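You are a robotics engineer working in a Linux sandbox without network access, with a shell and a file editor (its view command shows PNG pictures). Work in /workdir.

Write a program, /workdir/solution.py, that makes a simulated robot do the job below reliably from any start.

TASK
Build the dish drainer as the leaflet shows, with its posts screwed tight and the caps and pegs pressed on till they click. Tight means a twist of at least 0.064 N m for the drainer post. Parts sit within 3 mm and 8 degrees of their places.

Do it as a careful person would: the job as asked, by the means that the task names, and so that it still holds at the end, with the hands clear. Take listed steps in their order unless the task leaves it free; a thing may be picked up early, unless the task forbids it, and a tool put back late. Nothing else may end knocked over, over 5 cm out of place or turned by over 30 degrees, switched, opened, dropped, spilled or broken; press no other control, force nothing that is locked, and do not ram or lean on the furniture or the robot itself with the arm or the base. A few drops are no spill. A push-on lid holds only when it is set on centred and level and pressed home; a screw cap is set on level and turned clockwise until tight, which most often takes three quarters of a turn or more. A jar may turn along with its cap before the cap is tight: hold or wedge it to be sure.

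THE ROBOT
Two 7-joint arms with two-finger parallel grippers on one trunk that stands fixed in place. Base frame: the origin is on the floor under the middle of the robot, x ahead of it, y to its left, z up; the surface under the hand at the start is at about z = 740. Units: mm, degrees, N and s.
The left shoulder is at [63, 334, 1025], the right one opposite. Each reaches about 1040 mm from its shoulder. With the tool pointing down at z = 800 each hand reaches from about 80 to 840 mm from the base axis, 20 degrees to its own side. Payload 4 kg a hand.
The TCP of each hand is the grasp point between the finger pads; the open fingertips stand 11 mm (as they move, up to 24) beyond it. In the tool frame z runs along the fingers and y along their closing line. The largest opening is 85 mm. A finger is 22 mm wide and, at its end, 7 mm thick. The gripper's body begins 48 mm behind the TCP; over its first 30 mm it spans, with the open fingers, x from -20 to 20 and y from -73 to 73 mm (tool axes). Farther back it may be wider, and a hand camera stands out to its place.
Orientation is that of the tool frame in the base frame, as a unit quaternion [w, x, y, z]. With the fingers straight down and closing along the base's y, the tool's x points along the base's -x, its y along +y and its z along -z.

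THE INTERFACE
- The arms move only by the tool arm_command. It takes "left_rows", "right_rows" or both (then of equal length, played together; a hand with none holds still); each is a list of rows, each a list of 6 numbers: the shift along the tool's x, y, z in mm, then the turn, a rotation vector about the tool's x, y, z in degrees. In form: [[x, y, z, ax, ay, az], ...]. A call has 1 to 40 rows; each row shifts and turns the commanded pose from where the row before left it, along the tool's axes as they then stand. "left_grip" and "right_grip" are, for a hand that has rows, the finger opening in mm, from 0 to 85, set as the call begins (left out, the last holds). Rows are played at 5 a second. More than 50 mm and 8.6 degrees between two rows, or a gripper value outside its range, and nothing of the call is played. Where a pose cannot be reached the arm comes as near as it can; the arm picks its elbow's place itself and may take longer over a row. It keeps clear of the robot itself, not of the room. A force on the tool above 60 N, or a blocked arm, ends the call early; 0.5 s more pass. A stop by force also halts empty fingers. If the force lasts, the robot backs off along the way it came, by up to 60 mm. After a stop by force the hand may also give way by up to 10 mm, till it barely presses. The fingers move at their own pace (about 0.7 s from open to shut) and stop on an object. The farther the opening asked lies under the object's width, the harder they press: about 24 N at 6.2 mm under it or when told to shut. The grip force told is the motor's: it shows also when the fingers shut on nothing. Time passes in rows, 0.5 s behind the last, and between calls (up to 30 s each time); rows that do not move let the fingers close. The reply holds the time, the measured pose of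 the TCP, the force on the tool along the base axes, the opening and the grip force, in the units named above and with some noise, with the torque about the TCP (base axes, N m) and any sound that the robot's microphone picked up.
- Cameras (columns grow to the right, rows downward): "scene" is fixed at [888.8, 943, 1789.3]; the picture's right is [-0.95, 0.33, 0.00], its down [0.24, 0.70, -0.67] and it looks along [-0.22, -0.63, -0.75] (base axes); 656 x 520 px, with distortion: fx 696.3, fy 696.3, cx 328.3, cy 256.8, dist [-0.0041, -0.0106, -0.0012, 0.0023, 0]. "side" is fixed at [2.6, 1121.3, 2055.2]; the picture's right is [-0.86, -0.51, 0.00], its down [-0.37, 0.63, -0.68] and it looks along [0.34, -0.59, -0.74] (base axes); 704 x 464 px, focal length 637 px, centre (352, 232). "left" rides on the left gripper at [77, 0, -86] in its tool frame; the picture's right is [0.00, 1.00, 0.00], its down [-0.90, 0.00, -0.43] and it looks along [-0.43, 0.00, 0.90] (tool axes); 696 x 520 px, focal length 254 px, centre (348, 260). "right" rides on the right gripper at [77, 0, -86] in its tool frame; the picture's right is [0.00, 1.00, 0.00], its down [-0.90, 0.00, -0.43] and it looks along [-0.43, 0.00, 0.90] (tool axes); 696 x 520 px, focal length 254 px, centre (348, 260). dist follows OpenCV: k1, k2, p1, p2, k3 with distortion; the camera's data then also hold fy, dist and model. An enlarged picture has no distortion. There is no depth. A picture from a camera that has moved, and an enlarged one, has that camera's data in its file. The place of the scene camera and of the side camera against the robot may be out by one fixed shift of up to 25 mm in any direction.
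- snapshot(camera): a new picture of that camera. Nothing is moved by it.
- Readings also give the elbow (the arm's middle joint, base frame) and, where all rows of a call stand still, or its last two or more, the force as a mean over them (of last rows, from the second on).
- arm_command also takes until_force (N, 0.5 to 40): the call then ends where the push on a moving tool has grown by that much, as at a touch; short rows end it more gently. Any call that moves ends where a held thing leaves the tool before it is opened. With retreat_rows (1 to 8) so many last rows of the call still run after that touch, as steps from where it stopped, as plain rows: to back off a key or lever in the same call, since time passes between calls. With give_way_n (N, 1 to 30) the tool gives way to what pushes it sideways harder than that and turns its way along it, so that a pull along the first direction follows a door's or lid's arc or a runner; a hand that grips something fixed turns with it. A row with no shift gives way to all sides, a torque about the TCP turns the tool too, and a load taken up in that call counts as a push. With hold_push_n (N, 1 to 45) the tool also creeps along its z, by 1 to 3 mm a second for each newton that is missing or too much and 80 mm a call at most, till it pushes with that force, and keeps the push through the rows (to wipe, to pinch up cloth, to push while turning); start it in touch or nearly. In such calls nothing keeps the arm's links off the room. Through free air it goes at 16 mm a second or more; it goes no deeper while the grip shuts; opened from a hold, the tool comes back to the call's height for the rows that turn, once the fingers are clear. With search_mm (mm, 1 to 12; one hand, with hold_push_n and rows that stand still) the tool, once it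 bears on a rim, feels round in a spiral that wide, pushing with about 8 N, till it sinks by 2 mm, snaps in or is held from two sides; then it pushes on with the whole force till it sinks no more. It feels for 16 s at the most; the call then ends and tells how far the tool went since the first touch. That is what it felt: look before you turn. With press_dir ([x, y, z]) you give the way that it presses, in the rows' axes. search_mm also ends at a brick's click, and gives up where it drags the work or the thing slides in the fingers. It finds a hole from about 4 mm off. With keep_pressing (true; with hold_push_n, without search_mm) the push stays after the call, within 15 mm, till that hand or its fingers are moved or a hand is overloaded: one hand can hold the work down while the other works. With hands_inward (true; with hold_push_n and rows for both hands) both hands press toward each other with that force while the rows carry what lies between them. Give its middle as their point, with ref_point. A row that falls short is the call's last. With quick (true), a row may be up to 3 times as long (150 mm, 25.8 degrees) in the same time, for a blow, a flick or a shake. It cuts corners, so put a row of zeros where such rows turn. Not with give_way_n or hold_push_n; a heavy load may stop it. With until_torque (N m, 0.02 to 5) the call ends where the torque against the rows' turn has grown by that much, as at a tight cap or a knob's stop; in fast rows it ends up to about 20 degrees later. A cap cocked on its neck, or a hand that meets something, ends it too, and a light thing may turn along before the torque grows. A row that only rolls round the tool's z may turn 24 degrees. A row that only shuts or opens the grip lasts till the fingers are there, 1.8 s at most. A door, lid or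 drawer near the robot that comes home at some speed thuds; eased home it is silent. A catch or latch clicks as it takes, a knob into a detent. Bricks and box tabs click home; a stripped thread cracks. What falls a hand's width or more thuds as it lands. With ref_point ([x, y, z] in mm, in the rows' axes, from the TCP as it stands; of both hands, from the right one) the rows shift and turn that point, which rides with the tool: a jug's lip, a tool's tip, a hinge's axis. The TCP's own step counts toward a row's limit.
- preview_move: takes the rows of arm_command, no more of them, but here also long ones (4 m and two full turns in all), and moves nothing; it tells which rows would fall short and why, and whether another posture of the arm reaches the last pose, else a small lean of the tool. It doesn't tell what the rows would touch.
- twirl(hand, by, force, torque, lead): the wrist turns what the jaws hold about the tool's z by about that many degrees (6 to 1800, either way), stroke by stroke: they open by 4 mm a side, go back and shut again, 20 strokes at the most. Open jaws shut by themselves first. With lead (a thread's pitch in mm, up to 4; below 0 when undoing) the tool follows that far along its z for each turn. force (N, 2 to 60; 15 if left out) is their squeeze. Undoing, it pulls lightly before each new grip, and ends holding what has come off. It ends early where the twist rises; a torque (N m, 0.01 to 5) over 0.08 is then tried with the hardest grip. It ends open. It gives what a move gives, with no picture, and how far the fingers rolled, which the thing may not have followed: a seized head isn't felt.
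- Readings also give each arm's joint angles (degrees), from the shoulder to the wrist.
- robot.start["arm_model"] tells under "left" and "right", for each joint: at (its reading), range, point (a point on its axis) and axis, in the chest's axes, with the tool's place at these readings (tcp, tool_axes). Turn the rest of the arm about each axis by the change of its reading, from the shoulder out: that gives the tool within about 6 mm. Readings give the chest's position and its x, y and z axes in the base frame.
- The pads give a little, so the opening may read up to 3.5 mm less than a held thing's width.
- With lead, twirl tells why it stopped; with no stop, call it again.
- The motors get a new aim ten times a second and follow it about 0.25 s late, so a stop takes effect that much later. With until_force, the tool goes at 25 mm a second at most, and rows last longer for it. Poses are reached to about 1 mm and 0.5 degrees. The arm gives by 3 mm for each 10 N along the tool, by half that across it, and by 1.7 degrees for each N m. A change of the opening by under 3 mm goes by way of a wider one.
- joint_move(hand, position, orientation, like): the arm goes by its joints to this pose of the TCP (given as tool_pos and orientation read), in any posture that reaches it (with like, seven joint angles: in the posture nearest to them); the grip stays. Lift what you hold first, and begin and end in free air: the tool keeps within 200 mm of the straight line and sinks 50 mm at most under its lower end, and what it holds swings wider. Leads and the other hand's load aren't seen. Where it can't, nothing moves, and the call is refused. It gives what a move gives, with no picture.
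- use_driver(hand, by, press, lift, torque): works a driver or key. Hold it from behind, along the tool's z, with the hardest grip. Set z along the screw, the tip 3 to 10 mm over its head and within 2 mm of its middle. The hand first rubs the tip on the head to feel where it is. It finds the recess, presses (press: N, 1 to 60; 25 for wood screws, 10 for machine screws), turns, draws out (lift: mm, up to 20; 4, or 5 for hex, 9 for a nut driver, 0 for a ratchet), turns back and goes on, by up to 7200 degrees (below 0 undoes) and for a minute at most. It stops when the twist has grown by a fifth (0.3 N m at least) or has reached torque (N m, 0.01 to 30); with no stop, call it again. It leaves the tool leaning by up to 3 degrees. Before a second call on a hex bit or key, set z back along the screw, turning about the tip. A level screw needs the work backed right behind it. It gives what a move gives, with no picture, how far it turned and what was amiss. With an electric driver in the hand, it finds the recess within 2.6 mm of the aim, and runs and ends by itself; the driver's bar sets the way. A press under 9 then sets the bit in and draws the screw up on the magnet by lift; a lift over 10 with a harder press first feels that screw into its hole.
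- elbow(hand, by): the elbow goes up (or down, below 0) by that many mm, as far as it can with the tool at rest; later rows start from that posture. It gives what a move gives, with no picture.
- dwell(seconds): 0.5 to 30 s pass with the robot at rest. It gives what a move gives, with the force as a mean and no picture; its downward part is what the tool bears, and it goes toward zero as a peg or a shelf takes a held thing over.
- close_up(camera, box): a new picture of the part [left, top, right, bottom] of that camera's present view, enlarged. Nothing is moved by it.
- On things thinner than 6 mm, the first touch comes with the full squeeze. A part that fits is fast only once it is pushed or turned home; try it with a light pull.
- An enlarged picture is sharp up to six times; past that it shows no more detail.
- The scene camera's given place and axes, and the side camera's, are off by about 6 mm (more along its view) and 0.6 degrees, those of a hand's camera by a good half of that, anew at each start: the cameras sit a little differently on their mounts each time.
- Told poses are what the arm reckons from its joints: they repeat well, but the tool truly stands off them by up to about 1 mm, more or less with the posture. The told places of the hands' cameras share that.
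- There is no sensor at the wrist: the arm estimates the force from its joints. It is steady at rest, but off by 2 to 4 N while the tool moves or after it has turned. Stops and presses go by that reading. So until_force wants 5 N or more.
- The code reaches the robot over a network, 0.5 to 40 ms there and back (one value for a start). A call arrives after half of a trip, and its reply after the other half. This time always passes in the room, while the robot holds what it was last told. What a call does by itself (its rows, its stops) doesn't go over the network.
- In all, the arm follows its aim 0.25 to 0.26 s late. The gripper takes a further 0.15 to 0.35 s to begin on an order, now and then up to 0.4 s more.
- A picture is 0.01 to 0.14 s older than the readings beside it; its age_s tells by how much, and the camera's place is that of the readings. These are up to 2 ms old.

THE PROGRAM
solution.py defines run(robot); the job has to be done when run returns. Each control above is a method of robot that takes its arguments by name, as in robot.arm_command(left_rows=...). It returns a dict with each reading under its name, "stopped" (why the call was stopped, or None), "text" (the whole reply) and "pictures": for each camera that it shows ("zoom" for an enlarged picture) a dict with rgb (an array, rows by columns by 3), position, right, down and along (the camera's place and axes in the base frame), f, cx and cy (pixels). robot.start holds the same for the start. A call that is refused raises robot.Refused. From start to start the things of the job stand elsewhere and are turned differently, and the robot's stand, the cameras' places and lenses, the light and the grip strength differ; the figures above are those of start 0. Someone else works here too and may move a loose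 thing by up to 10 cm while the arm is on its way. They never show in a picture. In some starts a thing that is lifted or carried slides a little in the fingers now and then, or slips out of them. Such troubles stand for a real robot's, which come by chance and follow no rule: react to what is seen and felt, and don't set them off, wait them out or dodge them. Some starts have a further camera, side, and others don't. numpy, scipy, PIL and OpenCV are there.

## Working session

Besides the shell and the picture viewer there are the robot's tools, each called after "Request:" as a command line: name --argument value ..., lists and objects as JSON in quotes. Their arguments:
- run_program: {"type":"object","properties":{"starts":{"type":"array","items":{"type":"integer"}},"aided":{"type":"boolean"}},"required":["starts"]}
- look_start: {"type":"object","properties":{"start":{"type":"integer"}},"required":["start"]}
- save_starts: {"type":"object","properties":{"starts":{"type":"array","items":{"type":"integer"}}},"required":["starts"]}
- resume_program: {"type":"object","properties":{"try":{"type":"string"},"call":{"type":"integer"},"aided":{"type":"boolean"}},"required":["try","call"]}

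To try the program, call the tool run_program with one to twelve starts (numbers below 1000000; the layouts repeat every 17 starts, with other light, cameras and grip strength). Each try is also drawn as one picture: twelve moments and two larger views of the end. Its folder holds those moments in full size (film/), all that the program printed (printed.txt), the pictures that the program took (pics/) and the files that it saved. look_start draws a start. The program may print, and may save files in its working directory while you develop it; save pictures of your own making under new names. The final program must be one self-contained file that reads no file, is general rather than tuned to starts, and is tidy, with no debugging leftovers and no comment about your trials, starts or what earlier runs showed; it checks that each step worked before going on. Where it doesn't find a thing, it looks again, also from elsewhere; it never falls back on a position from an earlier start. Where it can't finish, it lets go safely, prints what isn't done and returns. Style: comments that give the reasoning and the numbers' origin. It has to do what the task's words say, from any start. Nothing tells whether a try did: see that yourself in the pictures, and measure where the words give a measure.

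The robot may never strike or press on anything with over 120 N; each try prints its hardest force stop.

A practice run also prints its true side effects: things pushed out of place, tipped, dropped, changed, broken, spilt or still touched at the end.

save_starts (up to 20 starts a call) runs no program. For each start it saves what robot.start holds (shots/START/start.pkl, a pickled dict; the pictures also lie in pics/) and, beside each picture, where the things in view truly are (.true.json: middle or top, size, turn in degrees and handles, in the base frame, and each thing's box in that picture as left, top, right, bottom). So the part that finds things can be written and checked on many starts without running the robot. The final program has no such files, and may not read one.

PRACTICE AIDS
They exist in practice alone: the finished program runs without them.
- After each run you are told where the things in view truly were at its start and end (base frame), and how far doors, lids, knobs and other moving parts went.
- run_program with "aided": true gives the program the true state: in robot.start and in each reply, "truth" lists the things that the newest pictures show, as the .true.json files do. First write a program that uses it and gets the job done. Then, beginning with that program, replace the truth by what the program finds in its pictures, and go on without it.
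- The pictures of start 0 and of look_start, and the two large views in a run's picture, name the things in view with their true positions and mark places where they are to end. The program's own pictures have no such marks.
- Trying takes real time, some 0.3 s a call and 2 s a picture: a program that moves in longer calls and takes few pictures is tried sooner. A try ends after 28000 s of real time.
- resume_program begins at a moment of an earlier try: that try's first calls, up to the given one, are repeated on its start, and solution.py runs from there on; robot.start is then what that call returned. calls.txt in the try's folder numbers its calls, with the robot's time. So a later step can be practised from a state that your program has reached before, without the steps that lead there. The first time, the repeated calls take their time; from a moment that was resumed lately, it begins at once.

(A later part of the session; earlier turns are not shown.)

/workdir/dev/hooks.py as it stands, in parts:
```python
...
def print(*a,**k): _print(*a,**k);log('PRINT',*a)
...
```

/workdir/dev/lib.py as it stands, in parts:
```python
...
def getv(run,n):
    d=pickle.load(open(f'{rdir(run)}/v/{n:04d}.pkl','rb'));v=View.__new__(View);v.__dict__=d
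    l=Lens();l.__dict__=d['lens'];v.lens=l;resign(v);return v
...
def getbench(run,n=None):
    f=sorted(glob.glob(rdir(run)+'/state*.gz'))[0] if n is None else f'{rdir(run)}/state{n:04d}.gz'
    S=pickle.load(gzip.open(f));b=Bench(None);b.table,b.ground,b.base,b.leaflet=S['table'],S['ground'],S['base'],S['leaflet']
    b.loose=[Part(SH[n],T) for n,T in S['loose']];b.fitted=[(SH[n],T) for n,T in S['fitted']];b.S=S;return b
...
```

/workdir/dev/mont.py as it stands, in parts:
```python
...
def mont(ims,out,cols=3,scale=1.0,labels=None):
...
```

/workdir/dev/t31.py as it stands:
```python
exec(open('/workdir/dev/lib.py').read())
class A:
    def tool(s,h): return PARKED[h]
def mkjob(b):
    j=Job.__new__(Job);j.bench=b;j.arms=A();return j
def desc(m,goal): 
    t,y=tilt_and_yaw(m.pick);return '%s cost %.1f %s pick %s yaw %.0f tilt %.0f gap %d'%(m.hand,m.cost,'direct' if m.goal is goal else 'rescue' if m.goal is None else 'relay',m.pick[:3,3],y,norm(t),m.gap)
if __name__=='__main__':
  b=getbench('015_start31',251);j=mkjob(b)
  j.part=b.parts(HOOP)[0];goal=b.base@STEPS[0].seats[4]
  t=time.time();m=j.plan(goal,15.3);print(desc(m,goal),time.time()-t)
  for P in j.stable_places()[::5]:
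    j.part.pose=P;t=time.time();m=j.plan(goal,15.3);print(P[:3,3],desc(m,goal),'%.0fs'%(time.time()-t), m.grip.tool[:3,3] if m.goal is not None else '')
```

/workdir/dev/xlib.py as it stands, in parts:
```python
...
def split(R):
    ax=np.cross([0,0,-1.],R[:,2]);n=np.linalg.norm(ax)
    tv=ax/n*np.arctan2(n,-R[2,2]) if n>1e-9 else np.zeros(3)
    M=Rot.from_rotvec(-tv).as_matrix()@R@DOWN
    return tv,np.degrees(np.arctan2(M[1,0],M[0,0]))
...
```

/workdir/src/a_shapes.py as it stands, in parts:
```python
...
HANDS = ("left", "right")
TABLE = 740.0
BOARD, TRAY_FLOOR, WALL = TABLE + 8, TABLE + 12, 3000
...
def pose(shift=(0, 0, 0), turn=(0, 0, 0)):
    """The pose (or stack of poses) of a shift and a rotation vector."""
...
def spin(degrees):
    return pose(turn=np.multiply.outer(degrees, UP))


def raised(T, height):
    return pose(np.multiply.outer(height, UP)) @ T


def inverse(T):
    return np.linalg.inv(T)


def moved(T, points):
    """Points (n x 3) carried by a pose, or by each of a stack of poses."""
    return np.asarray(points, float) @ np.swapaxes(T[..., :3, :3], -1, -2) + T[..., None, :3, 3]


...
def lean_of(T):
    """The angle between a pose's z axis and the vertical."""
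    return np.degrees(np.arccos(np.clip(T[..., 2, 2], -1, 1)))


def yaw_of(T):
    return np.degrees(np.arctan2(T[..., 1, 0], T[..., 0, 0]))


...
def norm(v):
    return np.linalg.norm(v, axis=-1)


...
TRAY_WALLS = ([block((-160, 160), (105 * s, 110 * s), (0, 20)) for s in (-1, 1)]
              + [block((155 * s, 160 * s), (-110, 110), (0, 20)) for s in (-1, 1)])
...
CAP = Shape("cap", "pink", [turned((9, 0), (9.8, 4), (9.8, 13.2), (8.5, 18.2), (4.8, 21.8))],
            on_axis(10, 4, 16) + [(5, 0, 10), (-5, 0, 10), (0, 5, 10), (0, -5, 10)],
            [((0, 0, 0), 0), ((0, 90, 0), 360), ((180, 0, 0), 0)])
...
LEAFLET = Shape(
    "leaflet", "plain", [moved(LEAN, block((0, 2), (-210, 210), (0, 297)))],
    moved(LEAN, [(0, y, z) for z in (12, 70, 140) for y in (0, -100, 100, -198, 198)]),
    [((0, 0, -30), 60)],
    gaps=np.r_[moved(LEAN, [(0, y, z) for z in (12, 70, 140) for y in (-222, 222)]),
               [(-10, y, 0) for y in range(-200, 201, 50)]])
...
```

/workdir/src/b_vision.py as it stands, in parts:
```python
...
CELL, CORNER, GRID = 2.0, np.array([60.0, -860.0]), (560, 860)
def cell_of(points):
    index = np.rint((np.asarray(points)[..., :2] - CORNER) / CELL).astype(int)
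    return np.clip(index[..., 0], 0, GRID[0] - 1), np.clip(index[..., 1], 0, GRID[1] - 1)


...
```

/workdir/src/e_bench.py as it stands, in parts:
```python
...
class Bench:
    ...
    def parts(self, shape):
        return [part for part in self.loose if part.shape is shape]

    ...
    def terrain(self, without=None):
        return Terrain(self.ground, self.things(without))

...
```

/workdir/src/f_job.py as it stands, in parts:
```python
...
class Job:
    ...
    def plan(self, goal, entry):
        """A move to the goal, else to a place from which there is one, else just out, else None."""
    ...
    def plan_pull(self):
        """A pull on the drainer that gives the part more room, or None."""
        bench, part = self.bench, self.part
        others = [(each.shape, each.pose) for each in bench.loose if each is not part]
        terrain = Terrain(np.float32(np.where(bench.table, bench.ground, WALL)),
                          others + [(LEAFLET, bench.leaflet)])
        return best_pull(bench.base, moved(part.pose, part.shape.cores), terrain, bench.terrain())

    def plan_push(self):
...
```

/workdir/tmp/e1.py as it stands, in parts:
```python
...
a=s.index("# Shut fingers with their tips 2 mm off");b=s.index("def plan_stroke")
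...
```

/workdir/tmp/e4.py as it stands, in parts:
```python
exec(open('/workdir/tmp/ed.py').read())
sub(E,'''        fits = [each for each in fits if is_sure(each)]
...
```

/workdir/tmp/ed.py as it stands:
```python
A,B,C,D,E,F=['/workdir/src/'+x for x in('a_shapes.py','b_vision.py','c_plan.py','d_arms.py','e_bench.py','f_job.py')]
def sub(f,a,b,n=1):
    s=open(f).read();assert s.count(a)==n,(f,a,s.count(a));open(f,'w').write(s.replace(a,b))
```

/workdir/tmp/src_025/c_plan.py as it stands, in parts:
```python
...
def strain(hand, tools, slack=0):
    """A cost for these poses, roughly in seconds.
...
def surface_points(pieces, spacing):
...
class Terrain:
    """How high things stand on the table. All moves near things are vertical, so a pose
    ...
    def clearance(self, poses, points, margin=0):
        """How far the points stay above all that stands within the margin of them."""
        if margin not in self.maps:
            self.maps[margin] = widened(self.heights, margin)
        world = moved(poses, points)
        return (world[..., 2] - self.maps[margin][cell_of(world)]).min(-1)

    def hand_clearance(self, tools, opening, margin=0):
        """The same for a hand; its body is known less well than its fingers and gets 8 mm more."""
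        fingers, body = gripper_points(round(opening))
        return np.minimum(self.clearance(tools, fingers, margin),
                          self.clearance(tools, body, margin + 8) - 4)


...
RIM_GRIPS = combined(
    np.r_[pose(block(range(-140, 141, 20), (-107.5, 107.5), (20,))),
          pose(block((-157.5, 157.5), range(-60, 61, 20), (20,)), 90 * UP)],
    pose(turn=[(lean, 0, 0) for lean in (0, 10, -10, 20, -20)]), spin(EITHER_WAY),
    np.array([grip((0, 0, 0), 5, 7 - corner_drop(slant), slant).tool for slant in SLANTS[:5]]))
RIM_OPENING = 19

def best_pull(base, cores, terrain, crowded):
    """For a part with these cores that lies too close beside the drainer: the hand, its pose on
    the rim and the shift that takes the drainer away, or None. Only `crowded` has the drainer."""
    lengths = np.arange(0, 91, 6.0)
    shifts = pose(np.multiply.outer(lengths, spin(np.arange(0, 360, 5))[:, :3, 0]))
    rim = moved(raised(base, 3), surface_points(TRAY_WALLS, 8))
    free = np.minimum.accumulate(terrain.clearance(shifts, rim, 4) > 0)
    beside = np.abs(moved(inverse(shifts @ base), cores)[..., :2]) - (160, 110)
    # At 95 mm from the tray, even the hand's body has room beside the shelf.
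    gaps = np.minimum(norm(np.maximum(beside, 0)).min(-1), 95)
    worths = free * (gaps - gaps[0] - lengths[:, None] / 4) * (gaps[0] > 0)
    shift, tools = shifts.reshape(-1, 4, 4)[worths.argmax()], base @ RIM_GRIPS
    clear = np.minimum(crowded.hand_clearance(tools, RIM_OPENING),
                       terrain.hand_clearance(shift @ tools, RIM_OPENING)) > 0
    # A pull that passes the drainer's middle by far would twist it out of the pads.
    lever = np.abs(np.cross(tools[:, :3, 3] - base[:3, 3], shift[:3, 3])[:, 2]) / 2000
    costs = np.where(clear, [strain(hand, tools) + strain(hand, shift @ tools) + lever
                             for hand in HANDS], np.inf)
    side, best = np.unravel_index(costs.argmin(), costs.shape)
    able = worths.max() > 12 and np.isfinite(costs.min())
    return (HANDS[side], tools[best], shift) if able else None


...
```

```bash
cd /workdir; python3 dev/lg.py 025_start61 637 850 | cut -c1-200
```

```text
637  fit#135 confirm post [636, 637] a0.96 n105 c [530.3 -170.7 821.7] lean 0.3 d [-0.4 0.1 -0.2] [-0.1 -0.3 -0.9]
637  > sits confirm True [0. -0.2 0.3]
637 ==== install post 8 real 1700
644  fit#136 examine post [641, 644] a0.87 n83 c [675.4 220.9 802.9] lean 177.1 d [-0.2 3.3 -9.1] [2.6 1.7 -0.7]
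644  > examine True post c[675.4 220.9 804. ] lean 177 yaw 103
644  > sits install False [376.7 110.2 177.1]
644  > plan ('left', (23.9), '[515.3 352.7 747. ] [-100.8 41.8 100.8]', '[671. 240.4 800.3] y-77 t[-41. -9.]', '[19.8 0. 68.7] [-0. -45. 0.]', 20) 2s
647  fit#137 take post [647] a0.88 n105 c [674.8 222.7 804. ] lean 177.1 d [-0.6 1.8 -0.1] [-0. -0.2 -0.1]
649 l lower/take 22 [670.2 241.2 800.7] y-77 t[-41. -9.] F [0.6, -1.2, 0.0] w 33.7 0.1
650 l set_fingers/take 1 {'left_grip': 0.0} [670.2 241.3 800.8] y-77 t[-41. -10.] F [0.9, -1.8, -0.6] w 13.7 40.0
651 l take/take 5 [670.3 241.3 825. ] y-77 t[-41. -10.] F [-1.6, -1.8, -1.1] w 13.7 39.8
656 l lower/put_down 9 [466.2 400.8 771.7] y-45 t[32. 32.] F [-0.3, 1.0, 2.6] w 13.7 39.9 !! stop9: TOUCH
657 l set_fingers/let_go 1 {'left_grip': 28.0} [466.2 400.8 771.7] y-45 t[32. 32.] F [-0.4, 0.7, 1.6] w 28.5 0.1
665  fit#138 examine post [662, 665] a0.86 n160 c [464. 403.8 748.5] lean 89.1 d [-5.1 6. -4.3] [0.4 0.5 1. ]
665  fit#139 at_rest post [662, 665] a0.94 n177 c [463.1 404.9 747.1] lean 90.0 d [-0.9 1.1 0.1] [0. 0. -0.1]
665  > examine True post c[463.1 404.9 747.1] lean 90 yaw -49
665  > plan ('left', (24.6), True, '[444.3 423.1 766.8] y-44 t[-24. -25.]', '[19.7 0. 90.1] [0. -125. 0.]', 20) 0s
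669  fit#140 take post [669] a0.97 n80 c [463. 405.2 747. ] lean 89.9 d [-0.1 0.3 -0.1] [0.1 0.1 0. ]
670 l lower/take 6 [444.4 422.4 767. ] y-44 t[-25. -25.] F [-0.4, 0.7, -0.4] w 34.0 0.0
671 l set_fingers/take 1 {'left_grip': 0.0} [444.3 422.4 766.9] y-44 t[-25. -25.] F [0.0, 0.9, -0.5] w 14.1 39.6
672 l take/take 5 [444.6 422.3 790.5] y-44 t[-25. -25.] F [-1.6, -2.8, -1.8] w 14.1 39.5
676 l mind_elbow/travel elbow [686.8 -159.3 901.2] y-176 t[4. -55.] F [-2.2, -0.1, 0.6] w 14.1 40.5 !! left hand out of reach, approached as far as the arm can: row 1
682  fit#143 look_at_held post [681, 682] a0.98 n58 c [706.1 -158.6 854.8] lean 0.1 d [-0.2 0.4 0.4] [-0. -0. 0.2]
686 l lower/insert 7 [685.5 -159.8 848.2] y-175 t[4. -55.] F [-1.7, -0.8, 22.3] w 13.7 39.0
687 l press/insert 10 {'hold_push_n': 8} [683.4 -159. 848.3] y-176 t[4. -53.] F [-0.4, -2.3, 6.8] w 14.1 40.1
690  fit#146 look_at_held post [689, 690] a0.56 n29 c [703.7 -156.9 822.1] lean 5.7 d [0.3 -1. 0.6] [0.2 6.8 0. ]
690  fit#153 slid post [689, 690] a0.66 n39 c [703.3 -157.3 835.1] lean 2.3 d [14.3 -0.7 -5.1] [-0.8 15.1 -0.6] (+)
690  > sits insert True [3.6 0.4 5.7]
691 l set_fingers/let_go 1 {'left_grip': 28.0} [682.9 -159.3 848.5] y-176 t[4. -53.] F [-1.7, -0.7, -1.4] w 27.8 0.1
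692 l settle/rise 5 [683. -156.2 883.9] y-176 t[4. -52.] F [-1.9, 0.7, -1.9] w 27.8 0.0 !! heard: thud
701 r lower/screw 9 [709.8 -155.6 871.5] y-60 t[0. 0.] F [-0.8, -0.4, 0.0] w 27.8 0.0
703 r set_fingers/wind 1 {'right_grip': 9.0} [710.7 -156.9 868.9] y-60 t[0. -0.] F [-0.1, -0.3, 0.2] w 9.6 0.1
704 r wind/screw 14 [710.2 -156.6 869.2] y80 t[-0. -0.] F [-0.9, -1.7, -0.5] w 9.6 0.1
705 r set_fingers/wind 1 {'right_grip': 28.0} [710.2 -156.7 869.2] y80 t[-0. -0.] F [-1.1, -1.7, -0.7] w 28.5 0.0
706 r wind/screw 15 [710.6 -156.4 868.4] y-60 t[0. 0.] F [-0.3, -2.2, -0.9] w 28.5 0.1
707 r set_fingers/wind 1 {'right_grip': 9.0} [710.5 -156.7 869.4] y-60 t[0. 0.] F [-0.1, -2.0, -0.8] w 8.9 0.1
708 r set_fingers/wind 1 {'right_grip': 28.0} [710.5 -156.7 869.4] y-60 t[0. 0.] F [0.0, -2.4, -0.9] w 28.1 0.1
708 PRINT Setback: the post is not between the fingers.
708 ==== install post 8 real 1849
717 r mind_elbow/travel elbow [551.6 -351.4 922.3] y-135 t[25. -25.] F [0.4, -0.7, -0.8] w 85.1 0.0 !! right hand out of reach, approached as far as the arm can: row 1
719  > find_drainer True [615.6 -125. 739.9] [-0. -0.2 -85.7]
725  fit#162 examine post [722, 725] a0.21 n14 c [710.8 -155.8 817.3] lean 4.4 d [0.7 0.5 -4.7] [2.9 3.3 0.5]
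725  find post True [722, 725] 4s a0.50 n80 c[679. -161.5 758.8] lean 90 | a0.53 n63 c[723.9 -226.7 757.3] lean 90 | a0.45 n69 c[719.8 -170.5 756.4] lean 91
725  > examine False post c[710.1 -156.3 822. ] lean 0 yaw 0
734  find post True [728, 731, 734] 5s a0.92 n129 c[601.6 -161.8 759.2] lean 90 | a0.91 n129 c[619.8 -161.8 759.3] lean 90 | a0.64 n81 c[559.1 -162. 759.2] lean 90 | a0.59 n82 c[637.2 -161.7 754.2] le
740  fit#163 examine post [737, 740] a0.92 n187 c [601.7 -161.7 760.1] lean 90.2 d [0.1 0.1 0.9] [-0.2 0.1 0. ]
740  fit#164 at_rest post [737, 740] a0.89 n182 c [601.8 -161.9 759.1] lean 90.0 d [0.1 -0.2 0.1] [-0. -0. -0.]
740  > examine True post c[601.8 -161.9 759.1] lean 90 yaw 180
746  fit#165 examine post [743, 746] a0.93 n189 c [601.9 -161.7 759.6] lean 90.3 d [0.1 0.1 0.6] [-0.1 -0.2 0. ]
746  fit#166 at_rest post [743, 746] a0.92 n188 c [601.9 -161.8 759.1] lean 90.0 d [0.1 -0.1 0.1] [-0. -0. -0.]
746  > examine True post c[601.9 -161.8 759.1] lean 90 yaw 179
746  > sits install False [40.6 1.1 89.9]
746  > plan ('right', (11.6), 'RESCUE', '[609.9 -167.6 780.8] y-180 t[15. -0.]', '[21.7 -5.8 56. ] [-119.3 15.7 119.3]', 20) 1s
750  fit#167 take post [750] a0.91 n121 c [600.8 -161.7 759. ] lean 90.2 d [-1.2 0.2 -0.1] [-0. -0.1 0.1]
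751 r lower/take 6 [609.5 -167.4 780.6] y-180 t[15. -0.] F [0.1, -0.5, -0.3] w 34.4 0.1
752 r set_fingers/take 1 {'right_grip': 0.0} [609.4 -167.4 780.5] y-180 t[15. -0.] F [0.0, -0.3, 0.0] w 14.1 39.3
753 r take/take 5 [609.4 -167.8 804. ] y180 t[15. -0.] F [-0.1, 0.5, -1.1] w 14.1 39.7
757 r lower/put_down 9 [631.6 -204.7 781.4] y180 t[-0. -0.] F [0.0, -0.4, 0.7] w 14.1 40.3
758 r set_fingers/let_go 1 {'right_grip': 28.0} [631.6 -204.7 781.4] y180 t[-0. -0.] F [-0.1, -0.3, 0.2] w 27.8 0.1
766  fit#168 examine post [763, 766] a0.96 n213 c [623.6 -202.7 759.4] lean 90.4 d [0.7 2. 0.4] [-0.5 -0.2 -0.2]
766  fit#169 at_rest post [763, 766] a0.95 n211 c [641.8 -202.6 759.2] lean 90.0 d [0.2 0.1 0.1] [-0. -0. 0.2]
766  > examine True post c[641.8 -202.6 759.2] lean 90 yaw 175
766  > plan ('right', (8.9), '[448.7 -725.3 747. ] [-35.2 84.9 35.2]', '[657.8 -202.6 777.7] y180 t[-0. -0.]', '[18.5 0. 80. ] [0. -90. 0.]', 20) 5s
769  fit#170 take post [769] a0.91 n108 c [641.9 -202.5 759.1] lean 89.8 d [0.1 0.1 -0.1] [0. -0.2 -0. ]
770 r lower/take 6 [658.2 -202.3 776.8] y180 t[-0. -0.] F [0.4, 0.0, 1.4] w 33.7 0.0
771 r set_fingers/take 1 {'right_grip': 0.0} [658.2 -202.3 776.7] y180 t[-0. -0.] F [0.8, -0.5, 1.0] w 14.1 39.7
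772 r take/take 5 [658.4 -202.6 801.7] y180 t[-0. -0.] F [0.5, 0.2, 0.7] w 14.1 39.9
777 r lower/put_down 9 [505.4 -668.4 764.9] y-135 t[-0. 0.] F [-0.6, -0.1, 1.5] w 14.1 40.2
778 r set_fingers/let_go 1 {'right_grip': 28.0} [504.9 -667.8 764.1] y-135 t[-0. 0.] F [-0.3, 0.2, 0.0] w 28.5 0.1
786  fit#171 examine post [783, 786] a0.93 n189 c [493.3 -680. 747.6] lean 89.7 d [-0.5 0. 0.2] [0.2 -0.4 0.2]
786  fit#172 at_rest post [783, 786] a0.94 n191 c [493.4 -680. 747.1] lean 90.0 d [0.1 -0.1 0.1] [-0. 0. -0.1]
786  > examine True post c[493.4 -680. 747.1] lean 90 yaw 46
786  > plan ('right', (25.7), True, '[510.1 -663.3 768.5] y-135 t[-25. 25.]', '[21.4 0. 87.7] [0. -125. 0.]', 20) 1s
789  fit#173 take post [789] a0.92 n82 c [493.2 -680. 747.1] lean 90.0 d [-0.3 0.1 0. ] [0. -0. -0.]
790 r lower/take 6 [509.7 -663.3 768.1] y-135 t[-25. 25.] F [0.8, 1.5, 0.1] w 34.0 0.0
791 r set_fingers/take 1 {'right_grip': 0.0} [509.7 -663.3 768.1] y-135 t[-25. 25.] F [1.2, 1.4, 0.1] w 14.1 39.5
792 r take/take 5 [509.5 -663.2 791.7] y-135 t[-25. 25.] F [1.5, 0.4, -1.5] w 14.1 40.3
800  fit#175 base_in drainer [800] a0.00 n0 c [615.6 -125. 750.9] lean 0.0 d [0. 0. 0.] [0. 0. -0.]
800  fit#177 look_at_held post [799] a0.99 n32 c [706.3 -156.9 856.5] lean 0.2 d [-0.1 0.1 0.2] [0.2 0.2 0.1]
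804 r lower/insert 7 [694.3 -139.7 848.3] y124 t[-46. -31.] F [-2.3, -0.3, 6.2] w 14.1 39.7
805 r press/insert 10 {'hold_push_n': 8} [694.3 -139.7 848.3] y124 t[-46. -31.] F [-2.9, -0.1, 7.2] w 14.1 40.3
808  fit#179 base_in drainer [808] a0.00 n0 c [615.3 -123.9 750.9] lean 0.0 d [0. 0. 0.] [0. 0. 0.]
808  fit#181 look_at_held post [807] a0.92 n32 c [706. -157. 825.] lean 0.1 d [-0. 0. -0.5] [-0.3 -0.6 -0.3]
808  > sits insert True [0. 3.2 0.1]
809 r set_fingers/let_go 1 {'right_grip': 28.0} [694.3 -139.7 848.2] y124 t[-46. -31.] F [-0.5, 0.2, 0.2] w 27.8 0.1
818 r lower/screw 9 [706.6 -157. 871.8] y-60 t[0. 0.] F [-0.3, -0.7, 0.2] w 27.8 0.1
820 r set_fingers/wind 1 {'right_grip': 9.0} [705.5 -156.7 869.1] y-60 t[-0. -0.] F [0.3, -0.6, -0.6] w 14.1 20.0
821 r wind/screw 14 [706. -158.3 868.8] y80 t[0. -0.] F [1.7, -4.5, -0.5] w 14.1 19.2
822 r set_fingers/wind 1 {'right_grip': 28.0} [705.6 -156.3 869.2] y80 t[0. -0.] F [-0.4, -0.9, -0.6] w 27.8 0.0
823 r wind/screw 15 [705.7 -157.8 869.2] y-59 t[-0. 0.] F [-0.2, 0.1, -0.9] w 27.8 0.1
824 r set_fingers/wind 1 {'right_grip': 9.0} [706. -157.4 868.9] y-59 t[-0. 0.] F [0.1, 0.1, -0.7] w 14.1 18.9
825 r wind/screw 14 [705.8 -157.9 868.4] y81 t[0. 0.] F [1.3, -1.1, -1.5] w 14.1 18.2
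826 r set_fingers/wind 1 {'right_grip': 28.0} [705.9 -158. 869.1] y81 t[0. 0.] F [0.6, -0.4, 0.3] w 28.1 0.1
827 r wind/screw 15 [706. -156.8 868.9] y-60 t[-0. 0.] F [-0.7, -0.5, -0.6] w 28.1 0.0
828 r set_fingers/wind 1 {'right_grip': 9.0} [705.8 -156.8 868.8] y-60 t[-0. 0.] F [-0.7, -0.8, -1.0] w 14.1 18.6
829 r wind/screw 14 [706. -158. 868.3] y80 t[-0. 0.] F [0.9, -3.9, 0.6] w 14.1 18.4
830 r set_fingers/wind 1 {'right_grip': 28.0} [705.8 -156.3 868.6] y80 t[-0. 0.] F [0.0, -1.5, 0.0] w 28.1 0.1
831 r wind/screw 15 [705.9 -157.8 869.2] y-60 t[0. 0.] F [0.4, -0.5, -1.3] w 28.1 0.0
832 r set_fingers/wind 1 {'right_grip': 9.0} [706.1 -157.6 869.2] y-60 t[0. 0.] F [0.3, -0.7, -0.9] w 14.1 18.6
833 r wind/screw 14 [706.1 -157.5 868.8] y80 t[0. -0.] F [-0.6, -0.5, -0.8] w 14.1 18.3
834 r set_fingers/wind 1 {'right_grip': 28.0} [706.2 -157.4 869. ] y80 t[0. -0.] F [0.1, 0.0, -0.4] w 28.1 0.0
835 r wind/screw 15 [705.6 -157.3 869.1] y-60 t[-0. -0.] F [0.4, 0.5, 0.2] w 28.1 0.0
836 r set_fingers/wind 1 {'right_grip': 9.0} [705.9 -157.2 869.2] y-60 t[-0. -0.] F [0.8, 0.6, 0.0] w 14.1 18.8
837 r wind/screw 14 [706.1 -156. 868.8] y80 t[-0. -0.] F [1.8, 1.2, -0.4] w 14.1 18.7
838 r set_fingers/wind 1 {'right_grip': 28.0} [706. -157.3 869. ] y80 t[-0. -0.] F [0.3, -0.3, 0.2] w 28.1 0.1
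839 r wind/screw 15 [705.7 -156.8 869.3] y-60 t[0. 0.] F [1.0, 1.1, -0.4] w 28.1 0.1
840 r set_fingers/wind 1 {'right_grip': 9.0} [705.6 -156.5 869.3] y-60 t[0. 0.] F [1.1, 0.6, -0.1] w 14.1 18.8
841 r wind/screw 14 [706.2 -157.6 869.4] y80 t[0. 0.] F [-0.9, -2.8, -0.2] w 14.1 19.2
842 r set_fingers/wind 1 {'right_grip': 28.0} [705.7 -156.5 869.7] y80 t[0. 0.] F [0.0, -1.4, -0.3] w 28.1 0.0
843 r screw/install 10 [706.2 -157.7 868.2] y-140 t[-0. -0.] F [0.1, -0.3, -0.7] w 28.1 0.1
845 r screw/install twirl [706.7 -157.1 869.1] y-142 t[-0. 0.] F [-0.9, -1.0, -0.6] w 21.5 0.1 !! fingers rolled: 1.0 | strokes: 2 | stopped: the twist at the wrist rose to the torque asked for
849  fit#183 base_in drainer [849] a0.00 n0 c [615.2 -123.9 750.9] lean 0.0 d [0. 0. 0.] [0. 0. 0.]
849  fit#185 confirm post [848] a0.99 n64 c [706.7 -157. 823.1] lean 0.4 d [0.1 0.5 1.5] [-0.3 0.2 -0.1]
849  > sits confirm True [0.3 1.5 0.4]
849 ==== install shelf 9 real 2231
```

```bash
cd /workdir; cat > dev/t81.py <<'EOF'
exec(open('/workdir/dev/t31.py').read().split("if __name__")[0])
ims=[]
for n in (990,1048):
    b=getbench('025_start61',n);j=mkjob(b)
    if n==990: b.loose=[p for p in b.loose if p.shape is not CAP]+getbench('025_start61',1048).parts(CAP)
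    part=b.parts(CAP)[0];j.part=part
    H=b.terrain().heights;i,jj=cell_of(part.centre);r=130
    im=cv2.applyColorMap(np.uint8(np.clip(np.sqrt(np.maximum(H-TABLE,0))*16,0,255)),cv2.COLORMAP_VIRIDIS);im=cv2.copyMakeBorder(im,r,r,r,r,cv2.BORDER_CONSTANT)[i:i+2*r,jj:jj+2*r][::-1,::-1]
    im=cv2.resize(im,None,fx=2,fy=2,interpolation=cv2.INTER_NEAREST);cv2.circle(im,(2*r,2*r),3,(0,0,255),-1);ims.append(im)
    print(b.base[:3,3],yaw_of(b.base),b.leaflet[:3,3],yaw_of(b.leaflet),part.centre,moved(inverse(b.base),[part.centre]),moved(inverse(b.leaflet),[part.centre]))
mont(ims+[getv('025_start61',k).rgb for k in (996,1035,1038,1045)],'/workdir/tmp/a.png',3,.8,list('abcdef'))
EOF
grep -n "look" runs/025_start61/log.txt | awk '{print $1,$2,$4,$5}' | sed -n '/ 99[0-9]\|10[0-4][0-9]/p' | tail -22 | tr '\n' ';'; ls runs/025_start61/v | tail -24 | tr '\n' ' '
```

```text
1001: 722 look right;1004: 725 look right;1010: 728 look right;1013: 731 look right;1016: 734 look right;1020: 737 look right;1023: 740 look right;1029: 743 look right;1032: 746 look right;1041: 750 look right;1370: 996 look left;1374:1000 1500.4 left f567;1377:1003 1503.2 left f546;1384:1009 1515.6 right f1271;1388:1013 1520.4 right f1271;1395:1017 1525.9 right f1271;1399:1021 1530.8 right f1271;1420:1036 1561.3 left f254;1423:1039 1565.3 left f254;1426:1042 1567.7 left f254;1430:1045 1573.2 left f1271;1433:1048 1576.3 left f1271;1013.pkl 1017.pkl 1021.pkl 1036.pkl 1039.pkl 1042.pkl 1045.pkl 1048.pkl 1051.pkl 1054.pkl 1057.pkl 1060.pkl 1063.pkl 1066.pkl 1069.pkl 1072.pkl 1075.pkl 1078.pkl 1081.pkl 1084.pkl 1087.pkl 1090.pkl 1093.pkl 1096.pkl 
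```

```bash
cd /workdir; sed -i 's/(996,1035,1038,1045)/(996,1036,1042,1045)/' dev/t81.py; python3 dev/t81.py
```

```text
[ 616.23 -124.88  740.44] -85.61089641750122 [756.78 -38.34 744.82] -1.5202491290630877 [ 741.1  -148.63  749.73] [[ 33.24 122.68   9.29]] [[ -12.76 -110.67    5.01]]
[ 569.51 -123.66  740.83] -72.34751133756895 [756.78 -38.34 744.82] -1.5202491290630877 [ 741.1  -148.63  749.73] [[ 75.84 155.94   8.79]] [[ -12.76 -110.67    5.01]]
```

View /workdir/tmp/a.png

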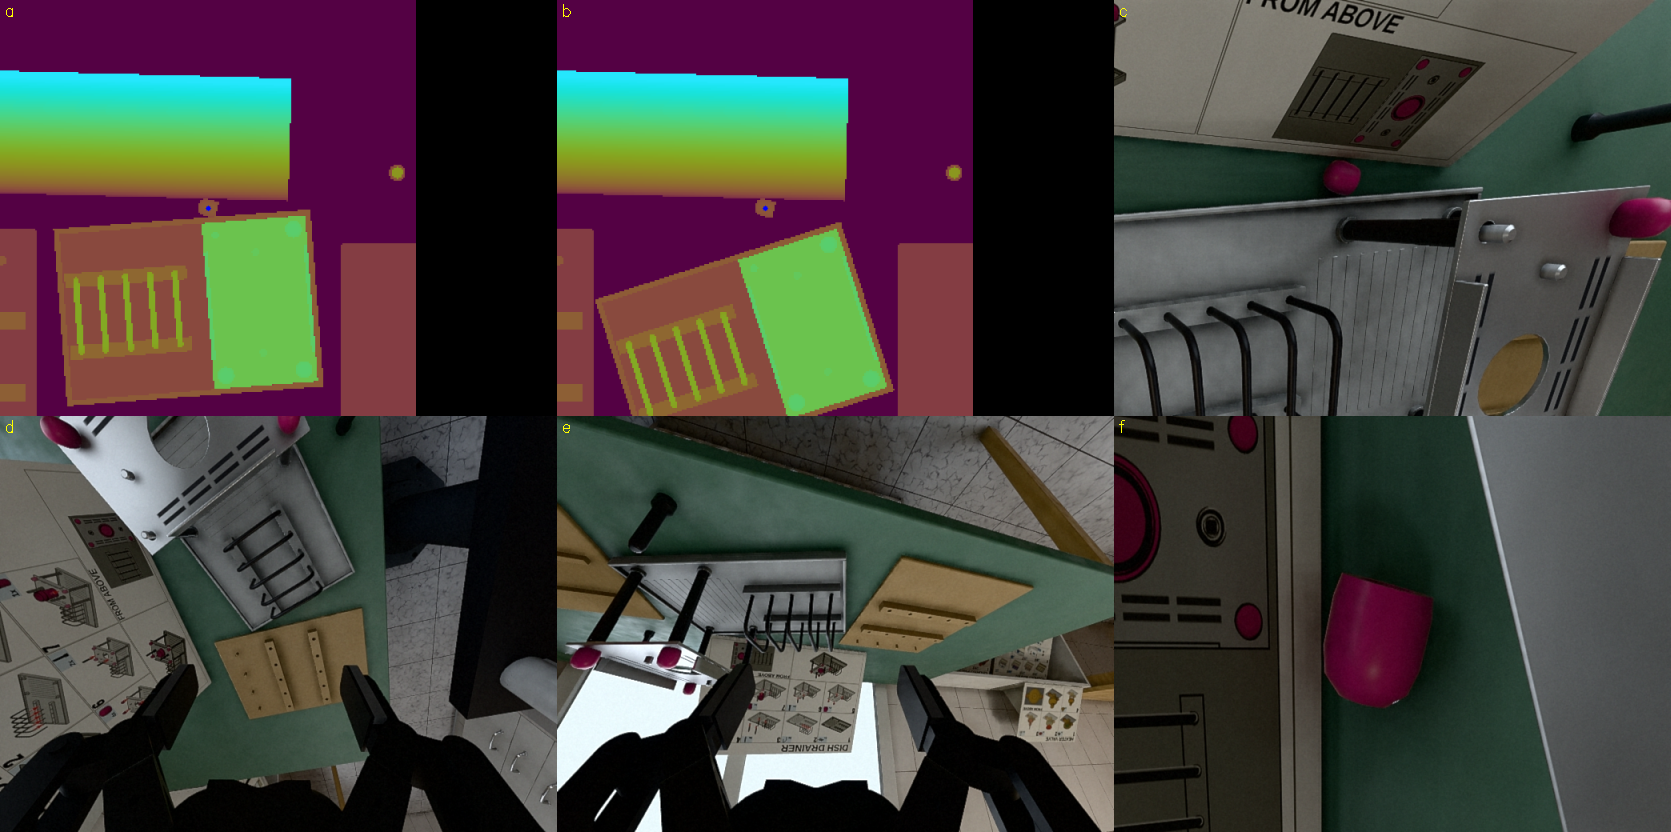

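```bash
cd /workdir; cat > dev/t82.py <<'EOF'
exec(open('/workdir/dev/t31.py').read().split("if __name__")[0])
for n in (990,1048):
    b=getbench('025_start61',n);j=mkjob(b)
    if n==990: b.loose=[p for p in b.loose if p.shape is not CAP]+getbench('025_start61',1048).parts(CAP)
    part=b.parts(CAP)[0];j.part=part;base=b.base;cores=moved(part.pose,CAP.cores);crowded=b.terrain()
    others=[(e.shape,e.pose) for e in b.loose if e is not part]+[(LEAFLET,b.leaflet)]
    terrain=Terrain(np.float32(np.where(b.table,b.ground,WALL)),others);open_=Terrain(b.ground,others)
    print('table near edge',CORNER[0]+CELL*np.nonzero(b.table[:,cell_of(base[:3,3])[1]])[0][[0,-1]])
    lengths = np.arange(0, 91, 6.0)
    shifts = pose(np.multiply.outer(lengths, spin(np.arange(0, 360, 5))[:, :3, 0]))
    rim = moved(raised(base, 3), surface_points(TRAY_WALLS, 8))
    free = np.minimum.accumulate(terrain.clearance(shifts, rim, 4) > 0)
    beside = np.abs(moved(inverse(shifts @ base), cores)[..., :2]) - (160, 110)
    gaps = np.minimum(norm(np.maximum(beside, 0)).min(-1), 95)
    worths = free * (gaps - gaps[0] - lengths[:, None] / 4) * (gaps[0] > 0)
    print(free.sum(0),worths.max(0).round());shift=shifts.reshape(-1,4,4)[worths.argmax()];print(shift[:3,3])
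    tools=base@RIM_GRIPS
    for nm,t in (('wall',terrain),('open',open_)):
        clear=np.minimum(crowded.hand_clearance(tools,RIM_OPENING),t.hand_clearance(shift@tools,RIM_OPENING))>0
        for hand in HANDS:
            c=strain(hand,tools)+strain(hand,shift@tools);ok=clear&np.isfinite(c)
            tips=moved(RIM_GRIPS[ok],[(0,0,24)])[:,0,:2]
            print(nm,hand,sorted({tuple((20*np.rint(p/20)).astype(int).tolist()) for p in tips}))
EOF
python3 dev/t82.py
```

```text
table near edge [ 346. 1162.]
[ 2  2  2  2  2  3  3  3  3  3  3  3  4  4  4  4  4  4  3  4  4  4  4  4  4  4  4  5  5  6  6  8  9 12 16 15 15 15 15 12  9  8  7  6  5  5  4  4  4  4  4  4  4  4  4  4
  4  4  4  4  4  4  3  3  3  3  3  3  2  2  2  2] [-0. -0. -0. -0. -0. -0. -0. -0. -0. -0. -0. -0. -0. -0. -0. -0. -0. -0. -0. -0. -0. -0.  0.  2.  3.  5.  6. 10. 11. 16. 17. 26. 32. 46. 65. 62. 63. 63. 63. 48. 34. 29.
 23. 18. 14. 12.  8.  7.  6.  4.  3.  1. -0. -0. -0. -0. -0. -0. -0. -0. -0. -0. -0. -0. -0. -0. -0. -0. -0. -0. -0. -0.]
[-88.63  15.63   0.  ]
wall left [(-140, 100)]
wall right []
open left [(-140, -100), (-140, 100), (-120, -100), (-100, -100), (-80, -100), (-60, -100), (-40, -100), (-20, -100), (0, -100)]
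open right [(-140, -100), (-120, -100), (-100, -100), (-80, -100), (-60, -100), (-40, -100), (-20, -100), (0, -100)]
table near edge [ 346. 1162.]
[0 0 0 0 0 0 0 0 0 0 0 0 0 0 0 0 0 0 0 0 0 0 0 0 0 0 0 0 0 0 0 0 0 0 0 0 0 0 0 0 0 0 0 0 0 0 0 0 0 0 0 0 0 0 0 0 0 0 0 0 0 0 0 0 0 0 0 0 0 0 0 0] [-0. -0. -0. -0. -0. -0. -0. -0. -0. -0. -0. -0. -0. -0. -0. -0. -0. -0. -0. -0. -0. -0. -0. -0. -0.  0.  0.  0.  0.  0.  0.  0.  0.  0.  0.  0.  0.  0.  0.  0.  0.  0.
  0.  0.  0.  0.  0.  0.  0.  0.  0.  0.  0.  0.  0. -0. -0. -0. -0. -0. -0. -0. -0. -0. -0. -0. -0. -0. -0. -0. -0. -0.]
[0. 0. 0.]
wall left [(-140, 100), (-120, 100), (-100, 100), (-80, 100), (-60, 100), (-40, 100), (-20, 100), (0, 100)]
wall right [(-140, 100), (-120, 100), (-100, -100), (-100, 100), (-80, 100), (-60, 100), (-40, 100)]
open left [(-140, -100), (-140, 100), (-120, -100), (-120, 100), (-100, -100), (-100, 100), (-80, -100), (-80, 100), (-60, -100), (-60, 100), (-40, -100), (-40, 100), (-20, -100), (-20, 100), (0, -100), (0, 100)]
open right [(-140, -100), (-140, 100), (-120, -100), (-120, 100), (-100, -100), (-100, 100), (-80, -100), (-80, 100), (-60, -100), (-60, 100), (-40, -100), (-40, 100), (-20, -100), (0, -100)]
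```

```bash
cd /workdir; cat > /tmp/e2.py <<'EOF'
exec(open('/workdir/tmp/ed.py').read())
sub(C,'def best_pull(base, cores, terrain, crowded):','def best_pull(base, cores, terrain, crowded, table):')
sub(C,'''    free = np.minimum.accumulate(terrain.clearance(shifts, rim, 4) > 0)
''','''    free = (terrain.clearance(shifts, rim, 2) > 0) & table[cell_of(moved(shifts, rim))].all(-1)
    # The tray may touch something at the outset, so the first 12 mm don't count.
    free = np.minimum.accumulate(free | (lengths[:, None] < 12))
''')
sub(F,'''        terrain = Terrain(np.float32(np.where(bench.table, bench.ground, WALL)),
                          others + [(LEAFLET, bench.leaflet)])
        return best_pull(bench.base, moved(part.pose, part.shape.cores), terrain, bench.terrain())
''','''        terrain = Terrain(bench.ground, others + [(LEAFLET, bench.leaflet)])
        cores = moved(part.pose, part.shape.cores)
        return best_pull(bench.base, cores, terrain, bench.terrain(), bench.table)
''')
EOF
python3 /tmp/e2.py
cat > dev/t83.py <<'EOF'
exec(open('/workdir/dev/t31.py').read().split("if __name__")[0])
for n in (990,1048):
    b=getbench('025_start61',n);j=mkjob(b)
    if n==990: b.loose=[p for p in b.loose if p.shape is not CAP]+getbench('025_start61',1048).parts(CAP)
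    part=b.parts(CAP)[0];j.part=part;seat=b.S['seats']['cap'][3]
    for k in range(3):
        m=j.plan(b.base@seat,14)
        if m: print(n,desc(m,None));break
        p=j.plan_pull();print(n,p and (p[0],moved(inverse(b.base)@p[1],[(0,0,24)]),180-lean_of(p[1]),p[2][:3,3]))
        if p: b.base=p[2]@b.base
EOF
python3 dev/t83.py; cat dev/mc2.py
```

```text
990 ('left', array([[ -19.11, -106.62,   15.01]]), np.float64(14.10682715285705), array([-89.66,   7.84,   0.  ]))
990 None
990 None
1048 ('left', array([[ -39.11, -106.62,   15.01]]), np.float64(14.146522658120375), array([-54.,   0.,   0.]))
1048 None
1048 None
# planner Monte Carlo: parts that have rolled against the tray's wall or the leaflet.  mc2.py SEED N shape...
exec(open('/workdir/dev/t31.py').read().split("if __name__")[0])
g=np.random.default_rng(int(sys.argv[1]));N=int(sys.argv[2])
RUNS=[r.split('/')[-2] for r in sorted(glob.glob('/workdir/runs/01[78]*/'))]
def settle(shape,terrain,T0):
    pts=shape_points(shape);mid=pose(shape.centre(T0));t=np.zeros(2)
    for step in (3,3,3,1,1):
        c=t+step*np.array([(0,0),(1,0),(-1,0),(0,1),(0,-1),(1,1),(-1,-1),(1,-1),(-1,1)])
        Ts=mid@pose(turn=np.c_[c,np.zeros(9)])@inverse(mid)@T0
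        z=-terrain.clearance(Ts,pts);k=z.argmin();t=c[k]
    return raised(Ts[k],z[k])
def outcome(shape,T,S):
    d=S[:3,3];ax=T[:3,2]*(1,1,0);ax=ax/norm(ax)*np.sign(ax@d);ang=np.degrees(np.arctan2(np.cross(ax,d)[2],ax@d));L=2*shape.radius
    if shape is CAP or abs(ang)<12 or abs(ang)>60: return S@T
    lat=np.cross(ax,d)[2];rear=shape.centre(T)-ax*L/2
    return pose(rear+d)@spin(-np.degrees(np.arcsin(np.clip(lat/L,-.7,.7))))@pose(-rear)@T
FAILS=[];done=0
while done<N:
    run=RUNS[g.integers(len(RUNS))];b=getbench(run);j=mkjob(b)
    shape=SH[g.choice(sys.argv[3:])];stop=None
    for step in STEPS:
        seats=b.S['seats'][step.shape.name]
        stop=g.integers(len(seats)) if step.shape is shape else 99
        for k,seat in enumerate(seats):
            goal=b.base@seat;ps=b.parts(step.shape)
            if not ps: continue
            part=min(ps,key=lambda e:norm(e.centre-goal[:3,3]))
            if k==stop: break
            b.loose.remove(part);b.fitted.append((step.shape,seat))
        if step.shape is shape: break
    if part.shape is not shape: continue
    ter=b.terrain(part);r={POST:7,PEG:9.4,CAP:9.8}[shape];mode=g.choice(['out','leaf','in'],p=[.45,.3,.25])
    if mode=='leaf': F=b.leaflet@pose((-r*.58-2.5,g.uniform(-200,200),0))@spin(90)
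    else:
        k=g.choice(4,p=[.3,.2,.3,.2]);h,l=((110,160),(160,110))[k%2]
        F=b.base@spin(90*k)@pose((g.uniform(-l,l)*(1 if mode=='out' else .6),h+r+2.5 if mode=='out' else h-5-r-2.5,0))
    rest=shape.rests[1][0];T0=F@spin(g.choice([0,180])+(g.uniform(0,360) if shape is CAP else 0))@pose(shape.centre(rest)*(-1,-1,0))@rest
    T=settle(shape,ter,T0)
    if shape.centre(T)[2]>TABLE+r+(17 if mode=='in' else 12) or not b.table[cell_of(shape.centre(T))] or norm(shape.centre(T)-goal[:3,3])>300: continue
    done+=1;part.pose=T;j.part=part;first=part.pose.copy();out=[];t=time.time()
    try:
        for _ in range(5):
            m=j.plan(goal,step.entry)
            if m is None:
                p=j.plan_pull()
                if p: out.append('pull%s'%p[2][:2,3].round());b.base=p[2]@b.base;goal=p[2]@goal;continue
                p=j.plan_push()
                if p is None: out.append('FAIL');break
                out.append('%s%s'%('drag' if len(p)>3 and p[3] else 'push',p[2][:2,3].round()));part.pose=outcome(shape,part.pose,p[2]);continue
            out.append('direct%.0f'%m.cost if m.goal is goal else 'rescue%.0f'%m.cost if m.goal is None else 'relay%.0f'%m.cost);break
        else: out.append('LOOP')
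    except Setback: out.append('FAIL')
    if out[-1] in('FAIL','NOPLACE','LOOP'):
        H=b.terrain().heights;i,jj=cell_of(part.centre);r=80
        im=cv2.applyColorMap(np.uint8(np.clip(np.sqrt(np.maximum(H-TABLE,0))*20,0,255)),cv2.COLORMAP_VIRIDIS);im=cv2.copyMakeBorder(im,r,r,r,r,cv2.BORDER_CONSTANT)[i:i+2*r,jj:jj+2*r][::-1,::-1]
        im=cv2.resize(im,None,fx=1.5,fy=1.5,interpolation=cv2.INTER_NEAREST);cv2.circle(im,(120,120),2,(0,0,255),-1);cv2.putText(im,'%d %s %s %s'%(len(FAILS)+1,run[9:],shape.name,mode),(5,20),0,.55,(255,255,255));FAILS.append(im)
        pickle.dump((run,stop,shape.name,first,[(p.shape.name,p.pose) for p in b.loose if p is not part],[(a.name,T) for a,T in b.fitted],goal),open('/workdir/tmp/fail%s_%d.pkl'%(sys.argv[1],len(FAILS)),'wb'))
        FF=FAILS+[FAILS[0]*0]*(-len(FAILS)%6);cv2.imwrite('/workdir/tmp/mc%s.png'%sys.argv[1],np.vstack([np.hstack(FF[k:k+6]) for k in range(0,len(FF),6)]))
    print(run[4:],shape.name,mode,stop,shape.centre(first).round(),'base',moved(inverse(b.base),[shape.centre(first)])[0,:2].round(),' '.join(out),'%.0fs'%(time.time()-t),flush=True)
```

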